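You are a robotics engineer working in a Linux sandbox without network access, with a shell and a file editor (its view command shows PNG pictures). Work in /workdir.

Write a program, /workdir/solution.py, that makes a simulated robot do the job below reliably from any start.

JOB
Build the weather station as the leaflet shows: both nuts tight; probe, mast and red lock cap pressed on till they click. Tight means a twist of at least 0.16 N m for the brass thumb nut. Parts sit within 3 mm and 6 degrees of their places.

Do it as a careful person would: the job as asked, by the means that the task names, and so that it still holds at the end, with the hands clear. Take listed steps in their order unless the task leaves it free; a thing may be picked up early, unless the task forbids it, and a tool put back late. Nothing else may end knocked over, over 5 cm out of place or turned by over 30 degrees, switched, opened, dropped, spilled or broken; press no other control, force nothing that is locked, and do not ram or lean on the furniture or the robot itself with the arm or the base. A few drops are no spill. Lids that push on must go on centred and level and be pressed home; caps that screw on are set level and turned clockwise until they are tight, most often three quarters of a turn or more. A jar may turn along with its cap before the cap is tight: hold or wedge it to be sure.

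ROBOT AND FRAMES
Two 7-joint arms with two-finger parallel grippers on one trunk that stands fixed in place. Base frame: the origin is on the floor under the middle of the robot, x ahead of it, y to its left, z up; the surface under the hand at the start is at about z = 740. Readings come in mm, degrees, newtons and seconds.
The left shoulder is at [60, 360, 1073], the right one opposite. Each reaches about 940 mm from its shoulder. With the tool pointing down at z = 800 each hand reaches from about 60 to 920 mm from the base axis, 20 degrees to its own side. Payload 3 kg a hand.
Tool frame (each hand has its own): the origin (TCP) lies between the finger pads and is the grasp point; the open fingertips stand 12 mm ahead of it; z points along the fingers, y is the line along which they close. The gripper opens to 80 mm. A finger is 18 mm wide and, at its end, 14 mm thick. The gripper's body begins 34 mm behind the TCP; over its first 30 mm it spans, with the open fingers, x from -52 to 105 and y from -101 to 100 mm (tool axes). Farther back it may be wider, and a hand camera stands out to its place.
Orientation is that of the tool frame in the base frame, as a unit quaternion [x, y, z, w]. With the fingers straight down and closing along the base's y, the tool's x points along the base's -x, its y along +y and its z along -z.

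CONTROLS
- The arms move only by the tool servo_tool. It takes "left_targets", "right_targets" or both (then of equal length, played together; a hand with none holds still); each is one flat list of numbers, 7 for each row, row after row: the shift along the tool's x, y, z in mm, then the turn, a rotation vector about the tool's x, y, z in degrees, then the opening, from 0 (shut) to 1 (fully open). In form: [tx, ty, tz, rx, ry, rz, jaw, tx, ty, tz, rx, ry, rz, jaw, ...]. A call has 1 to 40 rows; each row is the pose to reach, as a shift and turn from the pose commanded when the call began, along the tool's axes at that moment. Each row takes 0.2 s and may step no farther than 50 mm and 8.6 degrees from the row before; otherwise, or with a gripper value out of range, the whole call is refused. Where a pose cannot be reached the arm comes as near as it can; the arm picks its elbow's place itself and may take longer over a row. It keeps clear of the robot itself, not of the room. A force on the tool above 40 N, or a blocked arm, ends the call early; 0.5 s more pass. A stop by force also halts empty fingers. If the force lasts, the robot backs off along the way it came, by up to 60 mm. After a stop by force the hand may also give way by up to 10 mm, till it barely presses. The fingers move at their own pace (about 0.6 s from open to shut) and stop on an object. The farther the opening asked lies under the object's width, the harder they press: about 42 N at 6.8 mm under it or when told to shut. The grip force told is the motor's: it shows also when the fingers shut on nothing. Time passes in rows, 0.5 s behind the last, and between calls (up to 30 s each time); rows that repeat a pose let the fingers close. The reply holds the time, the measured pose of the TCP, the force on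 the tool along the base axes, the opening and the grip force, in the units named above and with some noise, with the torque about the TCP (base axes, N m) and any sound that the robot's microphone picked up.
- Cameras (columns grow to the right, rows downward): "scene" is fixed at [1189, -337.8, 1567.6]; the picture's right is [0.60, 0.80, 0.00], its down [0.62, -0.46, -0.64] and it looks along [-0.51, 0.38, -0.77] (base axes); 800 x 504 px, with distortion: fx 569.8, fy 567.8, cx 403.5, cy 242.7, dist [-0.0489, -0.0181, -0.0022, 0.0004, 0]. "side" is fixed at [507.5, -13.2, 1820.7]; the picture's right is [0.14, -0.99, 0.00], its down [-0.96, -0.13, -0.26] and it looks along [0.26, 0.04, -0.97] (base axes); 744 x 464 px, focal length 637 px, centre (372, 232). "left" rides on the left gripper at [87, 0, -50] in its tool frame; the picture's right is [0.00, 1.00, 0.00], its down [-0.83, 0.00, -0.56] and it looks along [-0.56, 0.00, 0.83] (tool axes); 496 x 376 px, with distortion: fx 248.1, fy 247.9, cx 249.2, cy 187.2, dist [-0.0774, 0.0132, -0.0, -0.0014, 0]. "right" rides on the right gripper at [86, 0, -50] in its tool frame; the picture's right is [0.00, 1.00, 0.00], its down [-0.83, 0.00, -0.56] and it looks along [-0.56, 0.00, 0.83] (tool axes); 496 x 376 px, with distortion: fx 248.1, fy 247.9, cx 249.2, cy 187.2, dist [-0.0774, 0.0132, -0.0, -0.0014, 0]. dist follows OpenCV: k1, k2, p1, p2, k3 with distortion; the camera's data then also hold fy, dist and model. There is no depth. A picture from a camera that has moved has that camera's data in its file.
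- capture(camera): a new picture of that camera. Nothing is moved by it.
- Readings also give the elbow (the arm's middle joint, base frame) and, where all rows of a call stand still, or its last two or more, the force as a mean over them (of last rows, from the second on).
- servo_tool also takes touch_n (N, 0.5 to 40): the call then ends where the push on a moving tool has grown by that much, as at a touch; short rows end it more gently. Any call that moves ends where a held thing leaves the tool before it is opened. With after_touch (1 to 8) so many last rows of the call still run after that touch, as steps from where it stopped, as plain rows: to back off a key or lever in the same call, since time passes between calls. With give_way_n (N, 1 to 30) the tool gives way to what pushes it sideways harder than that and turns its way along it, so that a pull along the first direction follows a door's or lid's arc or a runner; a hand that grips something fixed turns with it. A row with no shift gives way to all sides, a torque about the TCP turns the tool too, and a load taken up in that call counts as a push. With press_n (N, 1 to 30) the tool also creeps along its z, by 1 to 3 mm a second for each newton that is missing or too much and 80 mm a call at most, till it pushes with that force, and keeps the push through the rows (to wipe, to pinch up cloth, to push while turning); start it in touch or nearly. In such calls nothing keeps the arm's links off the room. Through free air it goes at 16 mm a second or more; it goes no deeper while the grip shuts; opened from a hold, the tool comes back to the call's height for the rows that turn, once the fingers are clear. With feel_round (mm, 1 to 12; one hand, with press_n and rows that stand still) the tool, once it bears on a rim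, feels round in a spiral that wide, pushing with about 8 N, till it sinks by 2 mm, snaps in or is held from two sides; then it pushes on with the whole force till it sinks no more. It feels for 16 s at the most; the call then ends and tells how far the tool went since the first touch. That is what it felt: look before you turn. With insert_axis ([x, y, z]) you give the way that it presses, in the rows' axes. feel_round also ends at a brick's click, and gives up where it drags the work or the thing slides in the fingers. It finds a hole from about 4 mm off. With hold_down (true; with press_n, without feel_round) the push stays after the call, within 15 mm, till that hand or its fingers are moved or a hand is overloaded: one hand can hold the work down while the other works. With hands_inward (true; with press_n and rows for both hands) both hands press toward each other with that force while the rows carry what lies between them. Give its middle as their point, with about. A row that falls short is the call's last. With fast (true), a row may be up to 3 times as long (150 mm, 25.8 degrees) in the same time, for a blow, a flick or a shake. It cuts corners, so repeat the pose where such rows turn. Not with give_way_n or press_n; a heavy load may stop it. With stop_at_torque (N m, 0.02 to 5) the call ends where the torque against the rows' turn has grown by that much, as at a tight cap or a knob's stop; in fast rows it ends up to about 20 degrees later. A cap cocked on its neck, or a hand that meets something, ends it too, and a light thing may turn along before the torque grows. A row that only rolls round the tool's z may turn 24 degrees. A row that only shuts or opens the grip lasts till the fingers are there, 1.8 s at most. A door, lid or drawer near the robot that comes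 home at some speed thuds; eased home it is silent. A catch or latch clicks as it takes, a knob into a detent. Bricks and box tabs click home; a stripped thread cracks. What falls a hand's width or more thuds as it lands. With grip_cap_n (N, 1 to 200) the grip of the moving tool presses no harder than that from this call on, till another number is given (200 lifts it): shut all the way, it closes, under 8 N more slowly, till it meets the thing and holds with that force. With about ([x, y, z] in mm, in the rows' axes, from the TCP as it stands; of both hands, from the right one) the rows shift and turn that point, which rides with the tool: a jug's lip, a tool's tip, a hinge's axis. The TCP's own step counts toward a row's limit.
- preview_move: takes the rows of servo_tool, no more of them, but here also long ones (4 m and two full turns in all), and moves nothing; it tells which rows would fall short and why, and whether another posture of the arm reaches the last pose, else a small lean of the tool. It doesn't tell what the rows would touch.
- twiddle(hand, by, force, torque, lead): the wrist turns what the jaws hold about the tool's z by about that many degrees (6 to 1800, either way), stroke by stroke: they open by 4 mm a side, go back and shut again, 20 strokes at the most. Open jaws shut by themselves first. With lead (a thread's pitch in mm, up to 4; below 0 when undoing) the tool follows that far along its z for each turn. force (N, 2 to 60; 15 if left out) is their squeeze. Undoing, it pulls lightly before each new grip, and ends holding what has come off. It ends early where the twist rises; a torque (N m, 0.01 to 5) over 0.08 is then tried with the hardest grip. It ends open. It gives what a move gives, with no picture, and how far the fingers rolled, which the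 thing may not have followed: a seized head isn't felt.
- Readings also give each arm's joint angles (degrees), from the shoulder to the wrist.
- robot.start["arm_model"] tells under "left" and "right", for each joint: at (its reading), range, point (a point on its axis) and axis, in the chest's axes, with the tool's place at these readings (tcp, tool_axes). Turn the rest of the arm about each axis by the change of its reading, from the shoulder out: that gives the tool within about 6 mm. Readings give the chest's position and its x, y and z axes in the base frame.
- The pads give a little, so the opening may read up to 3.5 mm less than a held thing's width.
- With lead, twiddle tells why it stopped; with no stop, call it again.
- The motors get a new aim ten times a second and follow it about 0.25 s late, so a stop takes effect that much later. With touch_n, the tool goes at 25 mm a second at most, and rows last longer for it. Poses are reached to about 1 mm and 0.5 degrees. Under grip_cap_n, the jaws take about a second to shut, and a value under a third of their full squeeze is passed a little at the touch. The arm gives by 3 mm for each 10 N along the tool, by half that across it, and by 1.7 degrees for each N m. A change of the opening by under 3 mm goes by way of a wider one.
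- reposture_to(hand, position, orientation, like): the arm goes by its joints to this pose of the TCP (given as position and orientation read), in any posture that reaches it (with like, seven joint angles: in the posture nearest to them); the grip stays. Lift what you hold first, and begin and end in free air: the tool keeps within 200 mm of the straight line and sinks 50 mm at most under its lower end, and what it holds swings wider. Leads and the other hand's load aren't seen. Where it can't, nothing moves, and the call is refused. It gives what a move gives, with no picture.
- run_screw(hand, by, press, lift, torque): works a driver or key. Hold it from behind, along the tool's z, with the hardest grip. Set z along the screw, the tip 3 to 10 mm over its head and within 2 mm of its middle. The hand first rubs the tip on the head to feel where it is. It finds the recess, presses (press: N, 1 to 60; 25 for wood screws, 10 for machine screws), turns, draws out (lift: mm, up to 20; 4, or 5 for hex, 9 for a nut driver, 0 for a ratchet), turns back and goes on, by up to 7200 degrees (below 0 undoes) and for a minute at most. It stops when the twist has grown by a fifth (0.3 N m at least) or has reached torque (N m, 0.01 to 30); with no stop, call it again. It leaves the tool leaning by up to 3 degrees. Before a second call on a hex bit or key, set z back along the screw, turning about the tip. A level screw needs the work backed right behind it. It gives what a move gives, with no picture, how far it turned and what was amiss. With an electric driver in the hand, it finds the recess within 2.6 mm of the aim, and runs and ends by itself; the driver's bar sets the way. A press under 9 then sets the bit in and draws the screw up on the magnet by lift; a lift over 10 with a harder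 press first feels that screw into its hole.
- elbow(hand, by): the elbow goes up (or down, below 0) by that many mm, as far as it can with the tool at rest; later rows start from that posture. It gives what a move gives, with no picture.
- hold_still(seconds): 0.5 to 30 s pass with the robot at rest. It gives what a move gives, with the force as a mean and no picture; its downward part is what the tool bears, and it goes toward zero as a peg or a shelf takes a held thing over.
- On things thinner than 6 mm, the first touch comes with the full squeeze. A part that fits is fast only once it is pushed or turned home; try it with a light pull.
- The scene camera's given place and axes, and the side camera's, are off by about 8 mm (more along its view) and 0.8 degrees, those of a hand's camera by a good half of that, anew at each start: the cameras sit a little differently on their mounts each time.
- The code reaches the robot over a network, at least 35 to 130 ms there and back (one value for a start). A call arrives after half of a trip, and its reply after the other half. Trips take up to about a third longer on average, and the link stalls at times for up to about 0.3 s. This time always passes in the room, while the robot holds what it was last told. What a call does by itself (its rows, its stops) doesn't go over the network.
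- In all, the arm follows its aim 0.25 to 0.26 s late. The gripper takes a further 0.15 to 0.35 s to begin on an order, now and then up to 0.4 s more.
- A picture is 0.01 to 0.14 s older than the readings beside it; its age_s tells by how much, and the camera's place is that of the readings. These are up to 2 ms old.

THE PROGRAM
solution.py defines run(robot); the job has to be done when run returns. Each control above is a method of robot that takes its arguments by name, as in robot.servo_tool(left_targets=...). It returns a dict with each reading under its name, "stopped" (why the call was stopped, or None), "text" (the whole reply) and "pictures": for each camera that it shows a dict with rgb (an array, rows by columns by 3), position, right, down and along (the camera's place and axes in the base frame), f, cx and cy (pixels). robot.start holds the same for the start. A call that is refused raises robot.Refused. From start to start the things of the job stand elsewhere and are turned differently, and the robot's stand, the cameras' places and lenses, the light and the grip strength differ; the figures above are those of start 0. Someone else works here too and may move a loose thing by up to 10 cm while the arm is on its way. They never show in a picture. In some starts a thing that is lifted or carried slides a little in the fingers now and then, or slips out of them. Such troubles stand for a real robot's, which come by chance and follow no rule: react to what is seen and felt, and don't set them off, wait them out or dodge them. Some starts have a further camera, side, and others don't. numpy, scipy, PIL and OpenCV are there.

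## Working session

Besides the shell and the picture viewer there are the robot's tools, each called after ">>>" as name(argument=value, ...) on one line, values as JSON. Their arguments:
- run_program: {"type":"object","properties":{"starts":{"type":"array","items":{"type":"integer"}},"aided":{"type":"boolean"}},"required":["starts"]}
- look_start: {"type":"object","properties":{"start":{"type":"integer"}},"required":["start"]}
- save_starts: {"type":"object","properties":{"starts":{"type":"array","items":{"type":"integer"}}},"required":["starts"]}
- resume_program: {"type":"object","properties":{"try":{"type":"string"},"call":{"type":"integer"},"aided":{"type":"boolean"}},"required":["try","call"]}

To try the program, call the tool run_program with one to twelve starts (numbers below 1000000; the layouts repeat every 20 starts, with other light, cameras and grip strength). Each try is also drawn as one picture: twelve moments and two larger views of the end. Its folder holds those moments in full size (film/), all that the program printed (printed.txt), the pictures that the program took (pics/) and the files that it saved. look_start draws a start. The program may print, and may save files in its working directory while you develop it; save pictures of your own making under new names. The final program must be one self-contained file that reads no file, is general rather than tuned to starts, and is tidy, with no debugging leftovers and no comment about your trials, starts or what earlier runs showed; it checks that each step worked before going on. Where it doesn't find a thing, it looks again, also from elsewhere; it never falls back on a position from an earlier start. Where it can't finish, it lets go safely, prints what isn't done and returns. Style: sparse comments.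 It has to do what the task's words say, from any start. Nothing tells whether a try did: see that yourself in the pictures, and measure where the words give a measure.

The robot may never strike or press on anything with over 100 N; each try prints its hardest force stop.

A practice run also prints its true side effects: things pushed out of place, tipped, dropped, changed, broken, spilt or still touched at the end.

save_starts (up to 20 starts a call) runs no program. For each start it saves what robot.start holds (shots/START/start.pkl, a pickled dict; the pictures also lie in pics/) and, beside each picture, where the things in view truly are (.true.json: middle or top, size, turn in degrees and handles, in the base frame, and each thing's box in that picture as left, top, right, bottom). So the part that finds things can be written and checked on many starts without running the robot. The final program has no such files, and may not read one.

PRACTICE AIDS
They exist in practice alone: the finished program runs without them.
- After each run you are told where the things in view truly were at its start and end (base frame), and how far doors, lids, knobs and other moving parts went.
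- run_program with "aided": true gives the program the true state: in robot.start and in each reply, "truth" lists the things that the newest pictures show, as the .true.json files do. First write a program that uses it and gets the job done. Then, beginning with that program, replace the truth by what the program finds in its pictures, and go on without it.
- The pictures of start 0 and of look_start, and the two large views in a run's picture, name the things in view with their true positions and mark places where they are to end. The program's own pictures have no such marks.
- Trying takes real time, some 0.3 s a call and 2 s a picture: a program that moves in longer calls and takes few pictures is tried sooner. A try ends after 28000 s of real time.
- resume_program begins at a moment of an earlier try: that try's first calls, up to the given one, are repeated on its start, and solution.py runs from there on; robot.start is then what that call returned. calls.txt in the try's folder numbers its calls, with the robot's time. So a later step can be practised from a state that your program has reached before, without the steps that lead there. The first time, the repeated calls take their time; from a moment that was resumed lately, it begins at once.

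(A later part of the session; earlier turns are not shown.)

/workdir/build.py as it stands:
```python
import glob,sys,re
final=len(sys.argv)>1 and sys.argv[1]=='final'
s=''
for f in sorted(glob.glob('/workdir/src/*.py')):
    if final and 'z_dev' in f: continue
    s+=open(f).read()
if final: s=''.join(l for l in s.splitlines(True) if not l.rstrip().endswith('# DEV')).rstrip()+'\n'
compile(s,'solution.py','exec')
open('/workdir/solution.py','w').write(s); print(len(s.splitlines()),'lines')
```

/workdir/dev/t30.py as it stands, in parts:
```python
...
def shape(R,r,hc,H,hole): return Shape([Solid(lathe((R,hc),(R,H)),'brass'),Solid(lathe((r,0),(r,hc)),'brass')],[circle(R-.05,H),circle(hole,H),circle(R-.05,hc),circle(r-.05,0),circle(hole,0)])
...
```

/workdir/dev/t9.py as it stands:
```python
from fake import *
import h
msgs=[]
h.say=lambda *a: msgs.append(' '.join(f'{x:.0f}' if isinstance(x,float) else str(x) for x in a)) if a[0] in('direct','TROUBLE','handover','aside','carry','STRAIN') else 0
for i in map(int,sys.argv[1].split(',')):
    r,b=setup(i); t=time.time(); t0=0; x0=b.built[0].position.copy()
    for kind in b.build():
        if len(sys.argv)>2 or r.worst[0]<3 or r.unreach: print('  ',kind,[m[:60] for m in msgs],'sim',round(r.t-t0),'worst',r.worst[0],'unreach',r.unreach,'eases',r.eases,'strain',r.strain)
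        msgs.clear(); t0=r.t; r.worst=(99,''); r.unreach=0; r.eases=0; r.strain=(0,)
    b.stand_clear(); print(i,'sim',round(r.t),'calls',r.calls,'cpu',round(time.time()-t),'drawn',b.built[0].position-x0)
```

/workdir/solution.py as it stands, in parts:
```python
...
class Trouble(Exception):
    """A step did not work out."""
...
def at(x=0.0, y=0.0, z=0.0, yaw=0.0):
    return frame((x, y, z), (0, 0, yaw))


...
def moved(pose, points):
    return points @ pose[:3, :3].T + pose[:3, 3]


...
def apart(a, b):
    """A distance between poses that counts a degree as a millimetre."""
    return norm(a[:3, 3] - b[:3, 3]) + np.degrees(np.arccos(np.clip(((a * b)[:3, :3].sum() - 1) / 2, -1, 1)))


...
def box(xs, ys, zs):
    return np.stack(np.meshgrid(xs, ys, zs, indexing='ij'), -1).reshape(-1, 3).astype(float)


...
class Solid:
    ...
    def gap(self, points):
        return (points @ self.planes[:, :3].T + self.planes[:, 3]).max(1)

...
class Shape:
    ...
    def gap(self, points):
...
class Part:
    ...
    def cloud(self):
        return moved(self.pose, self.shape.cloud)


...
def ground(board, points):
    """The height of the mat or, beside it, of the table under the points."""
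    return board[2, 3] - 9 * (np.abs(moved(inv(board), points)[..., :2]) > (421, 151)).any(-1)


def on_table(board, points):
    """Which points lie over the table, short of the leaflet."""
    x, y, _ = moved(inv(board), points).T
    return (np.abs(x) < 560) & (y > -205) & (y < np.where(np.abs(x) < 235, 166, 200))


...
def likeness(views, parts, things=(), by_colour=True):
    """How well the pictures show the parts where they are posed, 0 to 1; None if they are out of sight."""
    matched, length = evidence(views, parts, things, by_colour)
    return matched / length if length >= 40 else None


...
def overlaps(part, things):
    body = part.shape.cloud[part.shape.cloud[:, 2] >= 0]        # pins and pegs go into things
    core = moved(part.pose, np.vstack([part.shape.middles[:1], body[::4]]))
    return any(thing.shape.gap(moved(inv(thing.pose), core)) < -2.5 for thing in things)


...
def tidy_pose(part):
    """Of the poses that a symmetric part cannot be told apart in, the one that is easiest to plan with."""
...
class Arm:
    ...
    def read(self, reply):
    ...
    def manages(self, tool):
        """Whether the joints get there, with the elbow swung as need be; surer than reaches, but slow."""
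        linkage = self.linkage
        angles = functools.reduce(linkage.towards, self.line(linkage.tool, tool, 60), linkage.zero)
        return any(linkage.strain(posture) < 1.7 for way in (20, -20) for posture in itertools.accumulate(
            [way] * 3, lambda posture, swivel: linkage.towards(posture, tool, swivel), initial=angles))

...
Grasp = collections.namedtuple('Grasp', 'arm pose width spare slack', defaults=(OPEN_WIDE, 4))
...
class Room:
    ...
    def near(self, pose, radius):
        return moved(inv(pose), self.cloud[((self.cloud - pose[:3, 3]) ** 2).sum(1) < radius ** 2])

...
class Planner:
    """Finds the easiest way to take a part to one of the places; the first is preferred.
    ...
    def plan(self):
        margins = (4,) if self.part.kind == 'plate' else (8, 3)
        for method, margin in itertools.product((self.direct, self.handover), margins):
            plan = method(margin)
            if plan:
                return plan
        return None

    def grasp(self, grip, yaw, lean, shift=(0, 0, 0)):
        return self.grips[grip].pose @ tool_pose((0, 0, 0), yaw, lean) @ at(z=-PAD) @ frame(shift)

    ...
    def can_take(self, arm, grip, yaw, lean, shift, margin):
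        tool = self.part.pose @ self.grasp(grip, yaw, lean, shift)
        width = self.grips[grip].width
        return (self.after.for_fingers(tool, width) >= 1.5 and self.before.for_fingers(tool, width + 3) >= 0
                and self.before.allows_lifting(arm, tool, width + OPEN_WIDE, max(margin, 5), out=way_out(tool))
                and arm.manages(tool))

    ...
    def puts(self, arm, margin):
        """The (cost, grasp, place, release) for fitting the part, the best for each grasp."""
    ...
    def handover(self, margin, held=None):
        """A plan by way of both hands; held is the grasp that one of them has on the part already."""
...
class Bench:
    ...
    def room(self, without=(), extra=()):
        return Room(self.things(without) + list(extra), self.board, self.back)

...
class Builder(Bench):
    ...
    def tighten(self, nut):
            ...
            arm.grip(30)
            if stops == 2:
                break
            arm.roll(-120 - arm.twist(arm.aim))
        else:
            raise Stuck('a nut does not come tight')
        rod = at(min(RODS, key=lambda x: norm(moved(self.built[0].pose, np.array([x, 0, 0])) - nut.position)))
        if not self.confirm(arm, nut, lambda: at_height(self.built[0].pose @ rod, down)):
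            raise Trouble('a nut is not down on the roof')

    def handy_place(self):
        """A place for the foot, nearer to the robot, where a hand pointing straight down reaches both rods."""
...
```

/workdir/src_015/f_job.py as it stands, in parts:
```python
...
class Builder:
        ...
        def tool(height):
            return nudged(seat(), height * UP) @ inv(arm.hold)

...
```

```bash
cd /workdir; awk 'length>120 && !/# DEV$/ {print FILENAME":"FNR":"$0}' src/[a-g]*.py; sed -n 1,6p runs/030_start70/calls.txt | cut -c1-250; grep -n torque runs/030_start70/calls.txt | tail -5 | cut -c1-250; ls runs/030_start70 | grep -v state; sed -n 392,520p src/c_view.py
```

```text
src/b_kit.py:74:SURE = dict.fromkeys(COUNT, 0.3) | {'plate': 0.38, 'roof': 0.38, 'hub': 0.36, 'foot': 0.27, 'cup': 0.24, 'bearing': 0.19}
src/c_view.py:445:    return (-1.5 - part.shape.radius / 40 < clearance(board, part) < (200 if propped else 3) and not overlaps(part, things)
src/c_view.py:498:        if len(tried) < 9 and all(apart(tidy_pose(start), pose) > 20 for pose in tried) and likeness(views, [start], things):
src/d_arm.py:140:        """The poses that a long way leads through; between two slants the hand comes upright, or the wrist would wind itself up."""
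src/e_plan.py:64:        return min(least, PALM.gap(self.near(tool, 260)), norm(self.near(at(*wrist), 110), axis=1).min(initial=110) - 70)
src/e_plan.py:218:            if len(chosen) < 16 and (grip, yaw // 60, lean) not in chosen and self.can_take(arm, grip, yaw, lean, shift, margin):
src/e_plan.py:219:                chosen[grip, yaw // 60, lean] = cost, Grasp(arm, self.grasp(grip, yaw, lean, shift), self.grips[grip].width)
src/e_plan.py:227:                             for cost, put_yaw in self.headings(arm, pose, 0, lean, 0.5) if (yaw - put_yaw) % period == 0
src/e_plan.py:260:            for (b, put, place, release), (a, take) in itertools.product(self.puts(taker, margin) if takes else (), takes):
src/e_plan.py:281:        for height, ahead, aside in itertools.product(range(90, 300, 30), (-60, -95), (-170, 170, -240, 240, -90, 90, 0)):
src/e_plan.py:295:        centres = moved(self.part.pose, box((0, -20, 20, -36, 36), (0,), (6,)) if large else self.part.shape.middles[:3])
src/e_plan.py:317:                        yield Grasp(arm, inv(self.part.pose) @ tool, width, spare, width - 1 if askew or slender else max(4, width / 3))
src/e_plan.py:321:        """A plan that only takes the part to a free spot of the room, turned so that it can be fitted in the later one."""
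src/e_plan.py:338:    """The easiest grasp, in the foot's frame, for carrying the station by shift: by a bare rod, or by the clamped stack."""
src/e_plan.py:344:        grips = [(Grip(at(x, 0, level + 5), 58), yaw) for level in levels for x in (0, -10, 10, -20, 20) for yaw in (0, 180)]
src/e_plan.py:356:        if all(space.allows_lifting(grasp.arm, tool, grasp.width + OPEN_WIDE, 4, out=-tool[:3, 2]) and grasp.arm.manages(tool)
src/e_plan.py:366:    return min(gaps) > min(gaps[0] - 1, 7) and ground(room.board, moved(poses[-1], foot.shape.cloud)).min() == room.board[2, 3]
src/f_job.py:80:        for farther, more in sorted(itertools.product(range(0, 200, 20), (0, 10, 20, 30)), key=lambda x: x[0] + 8 * x[1]):
src/f_job.py:93:        views = [self.view_of(arm, target, yaw * arm.sign, lean, distance) for yaw, lean in ((-95, -8), (-20, -8), (60, 0))]
src/g_build.py:77:        """Measures how the load sits in the fingers: as gripped, slid down, or swung about the pads; False if unseen."""
src/g_build.py:86:                                          (0.03, down, (-0.4, 0, 0.4), swings) if lopsided else (0.04, down, slides, (0,)),
src/g_build.py:109:            plan = Planner(self.arms, part, [plan.place], room, room).handover(3, plan.take._replace(pose=inv(giver.hold)))
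src/g_build.py:208:        if abs(error) > 3 and all(arm.reaches(turn @ arm.aim) and room.allows(arm, turn @ arm.aim, 20, 3) for turn in turns):
src/g_build.py:303:            aside = functools.partial(planner.aside, self.room([part], keep_free), self.room([part, *self.built], station))
1 1.8 s servo_tool
2 5.1 s servo_tool
3 5.2 s capture
4 8.5 s servo_tool
5 8.6 s capture
6 13.0 s servo_tool
calls.txt
film
film.png
log.txt
pics
printed.txt
solution.py
    return part.pose @ frame(part.shape.middle, turn) @ frame(-part.shape.middle)


def tumble(views, part, board, things):
    """Tips and shifts the part, in ever smaller steps, for as long as its outline matches better."""
    def settle(trial, span, pitch):
        rise = -clearance(board, trial)
        heights = np.arange(max(rise - 1, -2 * span), max(rise, 0) + 2 * span, pitch)
        return hunt(views, [trial], lattice(span, pitch, heights), things)

    best = settle(part, 12, 2.4)
    axes = np.eye(3)[:3 if part.kind in PERIOD else 2]
    for angle in np.array([1, 1, 0.5, 0.5, 0.25]) * min(28, 900 / part.shape.radius):
        for axis in axes:
            for trial in [Part(part.kind, turned(part, axis * angle * way)) for way in (1, -1)]:
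                score = settle(trial, 4, 2)
                if score > best:
                    best, part.pose = score, trial.pose


def tidy_pose(part):
    """Of the poses that a symmetric part cannot be told apart in, the one that is easiest to plan with."""
    pose = part.pose
    if part.kind in REVERSIBLE and pose[2, 2] < 0:
        pose = pose @ frame((0, 0, REVERSIBLE[part.kind]), (180, 0, 0))
    if part.kind not in PERIOD:
        x, y, _ = (1e-4, 0, 1) @ pose[:3, :3]
        pose = pose @ at(yaw=np.degrees(np.arctan2(y, x)))
    return pose


def oddities(views, board, middle, reach, things, count):
    """Points about middle where the views show edges that nothing known explains."""
    steps = np.arange(-reach, reach, 4)
    grid = box(middle[0] + steps, middle[1] + steps, (0,))
    grid[:, 2] = ground(board, grid) + 7
    total = cover = 0
    for view in views:
        seen = (view.sees(grid, things) & on_table(board, grid)).reshape(len(steps), -1).astype(np.float32)
        edges = norm(view.sample(view.grain, view.project(grid)), axis=1).reshape(seen.shape)
        total = total + cv2.GaussianBlur(edges * seen, (0, 0), 2)
        cover = cover + cv2.GaussianBlur(seen, (0, 0), 2)
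    score, points = (total / (cover + 0.6)).ravel(), []
    while len(points) < count and score.max() > 0.03:
        points.append(grid[score.argmax()])
        score[norm(grid - points[-1], axis=1) < 28] = 0
    return points


def lies_freely(part, board, things):
    """Whether the part rests on something without sinking into anything."""
    cloud = part.cloud()
    propped = any(thing.shape.gap(moved(inv(thing.pose), cloud)) < 3 for thing in things)
    return (-1.5 - part.shape.radius / 40 < clearance(board, part) < (200 if propped else 3) and not overlaps(part, things)
            and on_table(board, cloud.mean(0)))


def rough_poses(views, rough, kind, middle, reach, board, things):
    """Yields resting poses of the kind, fitted loosely to whatever stands out about middle."""
    shape, rests = SHAPES[kind], resting_poses(kind)
    lying = Part(kind, nudged(rests[0], board[2, 3] * UP))
    points = [moved(pose, shape.middles[0]) for view in views for pose in spots(view, lying, middle, reach, things, 3)]
    points += oddities(rough, board, middle, reach, things, 5) if shape.radius < 50 else []
    for (i, point), rest in itertools.product(enumerate(points), rests):
        if on_table(board, point) and all(norm((point - other)[:2]) > 9 for other in points[:i]):
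            plane = at(*point[:2], ground(board, point))
            for quarter in range(0, PERIOD.get(kind, 1) if abs(rest[2, 2]) > 0.99 else 360, 90):
                part = Part(kind, plane @ at(*-moved(rest, shape.middles[0])[:2]) @ rest)
                yaws = range(quarter, quarter + 90, 15 if shape.radius < 50 else 9)
                hunt(rough, [part], lattice(12, 3, (0, 7, 14)), things, yaws, plane)
                yield part.pose


def refinements(views, rough, start, board, things):
    """Yields (doubt, part): the start fitted as it lies, and tipped in any way."""
    level = Part(start.kind, start.pose)
    if abs(clearance(board, level)) < 4:
        level.pose = nudged(level.pose, -clearance(board, level) * UP)
    fit(views, [Body([level], FLAT * [3, 3, 3, 6, 6, 6])], things)
    yield 0.0, level
    for flip in (0, 180) if start.kind in LOUVRES else (0,):
        part = Part(start.kind, turned(start, (flip, 0, 0)))
        tumble(rough, part, board, things)
        start.pose = part.pose = tidy_pose(part)
        fit(views, [Body([part], FREE * [3, 3, 3, 6, 6, 6])], things)
        yield 0.05, part


def find_fallen(views, kind, middle, reach, board, things, guesses=(), shelves=()):
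    """The (likeness, part) that best shows a part of that kind lying in any way about middle.

    Shelves are points on other things that it may have landed on.
    """
    if not views:
        return 0.0, None
    bare = [view.without([*things, Part('board', board, BOARD_RIM)]) for view in views]
    rough = [view.blurred() for view in bare]
    poses = list(rough_poses(views, rough, kind, middle, reach, board, things))
    for shelf in shelves:
        poses += rough_poses([], rough, kind, shelf[:2], 64, at_height(board, shelf[2]), things)
    starts = [Part(kind, tidy_pose(Part(kind, pose))) for pose in poses]
    scores = [hunt(rough, [part], lattice(3, 1.5, (0, 3, 6)), things, (-5, 0, 5),
                   at(*moved(part.pose, part.shape.middles[0]))) for part in starts]
    say('    starts', len(starts), [(round(float(scores[i]), 2), starts[i].middle.round().tolist()) for i in np.argsort(scores)[::-1][:5]])  # DEV
    tried, found = [], [(0.0, 0.0, None)]
    for start in [Part(kind, pose) for pose in guesses] + [starts[i] for i in np.argsort(scores)[::-1]]:
        if len(tried) < 9 and all(apart(tidy_pose(start), pose) > 20 for pose in tried) and likeness(views, [start], things):
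            tried.append(tidy_pose(start))
            for doubt, part in refinements(views, rough, start, board, things):
                part.pose = tidy_pose(part)
                if lies_freely(part, board, things):
                    matched, length = evidence(bare, [part], things)
                    score = matched / (length + 40)
                    found.append(((score - doubt) * np.sqrt(length), score, part))
                say('    try', doubt, round(likeness(views, [part], things) or 0, 2), round(likeness(bare, [part], things) or 0, 2), part.middle.round(), round(tilt_of(part.pose)), round(clearance(board, part), 1), found[-1][2] is part and round(found[-1][0], 1))  # DEV
    return max(found, key=lambda item: item[0])[1:]


def find_threaded(views, kind, seats, entry, board, things):
    """The (likeness, part) that best shows a part of that kind on one of the seats, or caught on the way down."""
    trials = [Part(kind, nudged(seat, height * UP)) for seat in seats for height in np.arange(0, entry + 3, 3)]
    level = max(trials, key=lambda trial: hunt(views, [trial], lattice(1), things))
    tipped = Part(kind, level.pose)
    tumble([view.without(things).blurred() for view in views], tipped, board, things)
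    found = []
    for doubt, part in ((0, level), (0.04, tipped)):
        fit(views, [Body([part], FREE * [1, 1, 2, 4, 4, 2])], things)
        found.append(((likeness(views, [part], things) or 0.0) - doubt, part))
    return max(found, key=lambda item: item[0])
```

```bash
cd /workdir; cp solution.py /tmp/before.py; python3 - <<'E'
def ed(f,*pairs):
    p=f'src/{f}.py'; s=open(p).read()
    for a,b in pairs:
        assert s.count(a)==1,(f,a,s.count(a))
        s=s.replace(a,b)
    open(p,'w').write(s)
ed('b_kit',("'foot': 0.27, 'cup': 0.24, 'bearing': 0.19}","'foot': 0.27, 'cup': 0.24,\n"+' '*36+"'bearing': 0.19}"))
ed('c_view',(" and not overlaps(part, things)\n            and on_table(board, cloud.mean(0)))","\n            and not overlaps(part, things) and on_table(board, cloud.mean(0)))"),
 ("if len(tried) < 9 and all(apart(tidy_pose(start), pose) > 20 for pose in tried) and likeness(views, [start], things):","if (len(tried) < 9 and all(apart(tidy_pose(start), pose) > 20 for pose in tried)\n                and likeness(views, [start], things)):"))
ed('d_arm',('"""The poses that a long way leads through; between two slants the hand comes upright, or the wrist would wind itself up."""','"""The poses on a long way; between two slants the hand comes upright, or the wrist would wind itself up."""'))
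ed('e_plan',("PALM.gap(self.near(tool, 260)), norm(self.near(at(*wrist)","PALM.gap(self.near(tool, 260)),\n                   norm(self.near(at(*wrist)"),
 ("""            if len(chosen) < 16 and (grip, yaw // 60, lean) not in chosen and self.can_take(arm, grip, yaw, lean, shift, margin):
                chosen[grip, yaw // 60, lean] = cost,""","""            key = grip, yaw // 60, lean
            if len(chosen) < 16 and key not in chosen and self.can_take(arm, grip, yaw, lean, shift, margin):
                chosen[key] = cost,"""),
 ("lean, 0.5) if (yaw - put_yaw) % period == 0\n                             for lift","lean, 0.5)\n                             if (yaw - put_yaw) % period == 0 for lift"),
 ("            for (b, put, place, release), (a, take) in itertools.product(self.puts(taker, margin) if takes else (), takes):","            puts = self.puts(taker, margin) if takes else ()\n            for (b, put, place, release), (a, take) in itertools.product(puts, takes):"),
 ("(-60, -95), (-170,","(-60, -95),\n"+' '*54+"(-170,"),
 ("moved(self.part.pose, box((0, -20","moved(self.part.pose,\n                        box((0, -20"),
 ("                        yield Grasp(arm, inv(self.part.pose) @ tool, width, spare, width - 1 if askew or slender else max(4, width / 3))","                        slack = width - 1 if askew or slender else max(4, width / 3)\n                        yield Grasp(arm, inv(self.part.pose) @ tool, width, spare, slack)"),
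 ('A plan that only takes the part to a free spot of the room, turned so that it can be fitted in the later one.','A plan that only takes the part to a free spot of the room, turned so as to be fitted in the later one.'),
 ("The easiest grasp, in the foot's frame, for carrying the station by shift: by a bare rod, or by the clamped stack.","The easiest grasp, in the foot's frame, for carrying the station by shift: on a bare rod or the clamped stack."),
 ("58), yaw) for level in levels","58), yaw)\n                 for level in levels"),
 ("out=-tool[:3, 2]) and grasp.arm.manages(tool)\n","out=-tool[:3, 2])\n               and grasp.arm.manages(tool)\n"),
 ("    return min(gaps) > min(gaps[0] - 1, 7) and ground(room.board, moved(poses[-1], foot.shape.cloud)).min() == room.board[2, 3]","    return (min(gaps) > min(gaps[0] - 1, 7)\n            and ground(room.board, moved(poses[-1], foot.shape.cloud)).min() == room.board[2, 3])"))
ed('f_job',("(0, 10, 20, 30)), key=lambda x: x[0] + 8 * x[1]):","(0, 10, 20, 30)),\n"+' '*36+"key=lambda x: x[0] + 8 * x[1]):"),
 ("lean, distance) for yaw, lean in ((-95","lean, distance)\n                 for yaw, lean in ((-95"))
ed('g_build',("Measures how the load sits in the fingers: as gripped, slid down, or swung about the pads; False if unseen.","Measures how the load sits: as gripped, slid down, or swung about the pads; False if it is not seen."),
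 ("swings) if lopsided else (0.04","swings) if lopsided\n"+' '*42+"else (0.04"),
 ("            plan = Planner(self.arms, part, [plan.place], room, room).handover(3, plan.take._replace(pose=inv(giver.hold)))","            held = plan.take._replace(pose=inv(giver.hold))\n            plan = Planner(self.arms, part, [plan.place], room, room).handover(3, held)"),
 ("20, 3) for turn in turns):","20, 3)\n"+' '*34+"for turn in turns):"),
 ("            raise Trouble('a nut is not down on the roof')\n","            raise Trouble('a nut is not down on the roof')\n        print(f'A nut is tight: it withstood {torque:.2f} N m twice.')\n"))
E
python3 build.py final; awk 'length>120' solution.py
python3 - <<'E'
import ast,difflib
a,b=(ast.unparse(ast.parse(open(f).read())).splitlines() for f in ('/tmp/before.py','/workdir/solution.py'))
print('\n'.join(l[:200] for l in difflib.unified_diff(a,b,n=0,lineterm='') if l[0] in '+-'))
E
cd dev; timeout 200 python3 t9.py 3; cd ..; rm -rf src_031; cp -r src src_031; grep -n "#" solution.py | cut -c1-170
```

```text
2278 lines
            aside = functools.partial(planner.aside, self.room([part], keep_free), self.room([part, *self.built], station))
--- 
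+++ 
-        """The poses that a long way leads through; between two slants the hand comes upright, or the wrist would wind itself up."""
+        """The poses on a long way; between two slants the hand comes upright, or the wrist would wind itself up."""
-            if len(chosen) < 16 and (grip, yaw // 60, lean) not in chosen and self.can_take(arm, grip, yaw, lean, shift, margin):
-                chosen[grip, yaw // 60, lean] = (cost, Grasp(arm, self.grasp(grip, yaw, lean, shift), self.grips[grip].width))
+            key = (grip, yaw // 60, lean)
+            if len(chosen) < 16 and key not in chosen and self.can_take(arm, grip, yaw, lean, shift, margin):
+                chosen[key] = (cost, Grasp(arm, self.grasp(grip, yaw, lean, shift), self.grips[grip].width))
-            for (b, put, place, release), (a, take) in itertools.product(self.puts(taker, margin) if takes else (), takes):
+            puts = self.puts(taker, margin) if takes else ()
+            for (b, put, place, release), (a, take) in itertools.product(puts, takes):
-                        yield Grasp(arm, inv(self.part.pose) @ tool, width, spare, width - 1 if askew or slender else max(4, width / 3))
+                        slack = width - 1 if askew or slender else max(4, width / 3)
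+                        yield Grasp(arm, inv(self.part.pose) @ tool, width, spare, slack)
-        """A plan that only takes the part to a free spot of the room, turned so that it can be fitted in the later one."""
+        """A plan that only takes the part to a free spot of the room, turned so as to be fitted in the later one."""
-    """The easiest grasp, in the foot's frame, for carrying the station by shift: by a bare rod, or by the clamped stack."""
+    """The easiest grasp, in the foot's frame, for carrying the station by shift: on a bare rod or the clamped stack."""
-        """Measures how the load sits in the fingers: as gripped, slid down, or swung about the pads; False if unseen."""
+        """Measures how the load sits: as gripped, slid down, or swung about the pads; False if it is not seen."""
-            plan = Planner(self.arms, part, [plan.place], room, room).handover(3, plan.take._replace(pose=inv(giver.hold)))
+            held = plan.take._replace(pose=inv(giver.hold))
+            plan = Planner(self.arms, part, [plan.place], room, room).handover(3, held)
+        print(f'A nut is tight: it withstood {torque:.2f} N m twice.')
A nut is tight: it withstood 0.25 N m twice.
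A nut is tight: it withstood 0.25 N m twice.
3 sim 563 calls 309 cpu 16 drawn [-30.  -0.   0.]
30:# ---------------------------------------------------------------- geometry
210:# ---------------------------------------------------------------- the kit and the hand
212:SPAN = 42.0         # rods, either side of the foot's middle
275:REVERSIBLE = {'bearing': 7, 'hub': 12}     # either side may be up; their thickness
279:PERIOD = {'foot': 180, 'plate': 180, 'roof': 180, 'hub': 120, 'cup': 360}     # the others are round
281:# The likeness from which on a part counts as seen; small and dark parts show fewer of their edges.
285:# Each colour is a measure of log(red / green), log(green / blue) and log brightness, taken
286:# relative to the mat, with the least value that a part of that colour shows.
360:# ---------------------------------------------------------------- pictures
384:        self.fix = fix      # shift, turn, then cx, cy and f
507:FLAT = np.eye(6)[[0, 1, 5]]     # freedoms: shifts in mm, then turns in degrees, along the base axes
700:    body = part.shape.cloud[part.shape.cloud[:, 2] >= 0]        # pins and pegs go into things
879:# ---------------------------------------------------------------- the arms
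883:OPEN_WIDE, OPEN_SLIGHTLY = 16, 7        # beyond the width of a part
884:ELBOW_ROOM = {'left': 460, 'right': 410}    # how far out the elbows may go, short of the walls
938:        self.load = None        # the part in the fingers
939:        self.hold = None        # its pose in the tool frame
940:        self.width = None       # the opening when it was gripped
1151:# ---------------------------------------------------------------- room to move
1153:SIDE = 545.0    # the hands stay within this of the robot's middle, clear of the walls
1154:PAD = 7.0       # the point of the pads that grips lies this far ahead of the TCP
1157:# The pose is the tool's in the part's frame; the fingers open by spare, and may shut by slack, beyond the width.
1160:# The part is taken, passed on at the meeting pose if there is one, and let go this high over its place.
1163:# A part is fitted by its first grip; the others serve to pass it from hand to hand.
1263:            return None     # it would be squeezed out
1502:            trips = yaw % 180 == 0 and x * shift @ foot.pose[:3, 0] < 0     # the end that hangs low would go first
1522:# ---------------------------------------------------------------- knowing where things are
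1540:        self.loose = []         # parts still to be fitted
1542:        self.built = []         # the foot, then what is on it
1543:        self.berth = None       # where the station belongs while it stands aside
1575:        heights = (heights + heights[-1:] * 2)[3:]      # rise a little before it is needed
1764:                with contextlib.suppress(Trouble):      # the part may be hiding it
1802:# ---------------------------------------------------------------- the job
1806:THREAD = 6.0        # how far a nut runs down, at 1 mm a turn
1807:PATIENCE = 1200.0   # seconds spent on one part before giving up
1892:            trials.append((score - doubt, nudged(part.pose, -0.3 * body.travel[0] * sight)))   # range is not measured
1962:                arm.clicked = not arm.shift(6 * UP, step=2, touch_n=3)      # unheard, but it holds against a pull
1974:        for attempt, nearer in enumerate((0, 1.5, -1.5, 0)):      # the range from the camera is known least well
1992:                arm.let_go()        # jammed; pulling harder would take the station apart
2063:        if clearance(self.board, part) > 8:     # it lies on the station, and would ride along
2132:                    cornered += 1       # the first time, it may be a mistaken sighting
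2155:                if kind in CLICKING:        # the click vouches for it where the pictures do not
2192:            else:       # the fingers slid before they reached the torque, or the nut is not down yet
2253:            sockets.sort(key=lambda socket: (hub.pose @ socket)[:2, 3] @ (0.3, -1))     # the right hand's side last
```

```bash
cd /workdir; python3 - <<'E'
p='src/g_build.py'; s=open(p).read()
s=s.replace("self.room([part], keep_free), self.room([part, *self.built], station))","self.room([part], keep_free),\n"+' '*38+"self.room([part, *self.built], station))")
s=s.replace("f'A nut is tight: it withstood {torque:.2f} N m twice.'","f'A nut is tight: it stopped the wrist at {torque:.2f} N m.'")
open(p,'w').write(s)
E
python3 build.py final; awk 'length>120' solution.py; rm -rf src_031; cp -r src src_031; cp solution.py solution_031.py; python3 -c "
import runpy; m=runpy.run_path('solution.py'); print(m['run'])"; grep -n "self.reply\|log(\|keep(" solution.py
```

```text
2279 lines
<function run at 0x7f7638f78540>
285:# Each colour is a measure of log(red / green), log(green / blue) and log brightness, taken
401:        soft = np.log(cv2.GaussianBlur(self.rgb, (0, 0), 0.6) + 20)
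432:        logs = np.log(self.sample(self.rgb, pixels) / self.camera.grey + 0.08)
```

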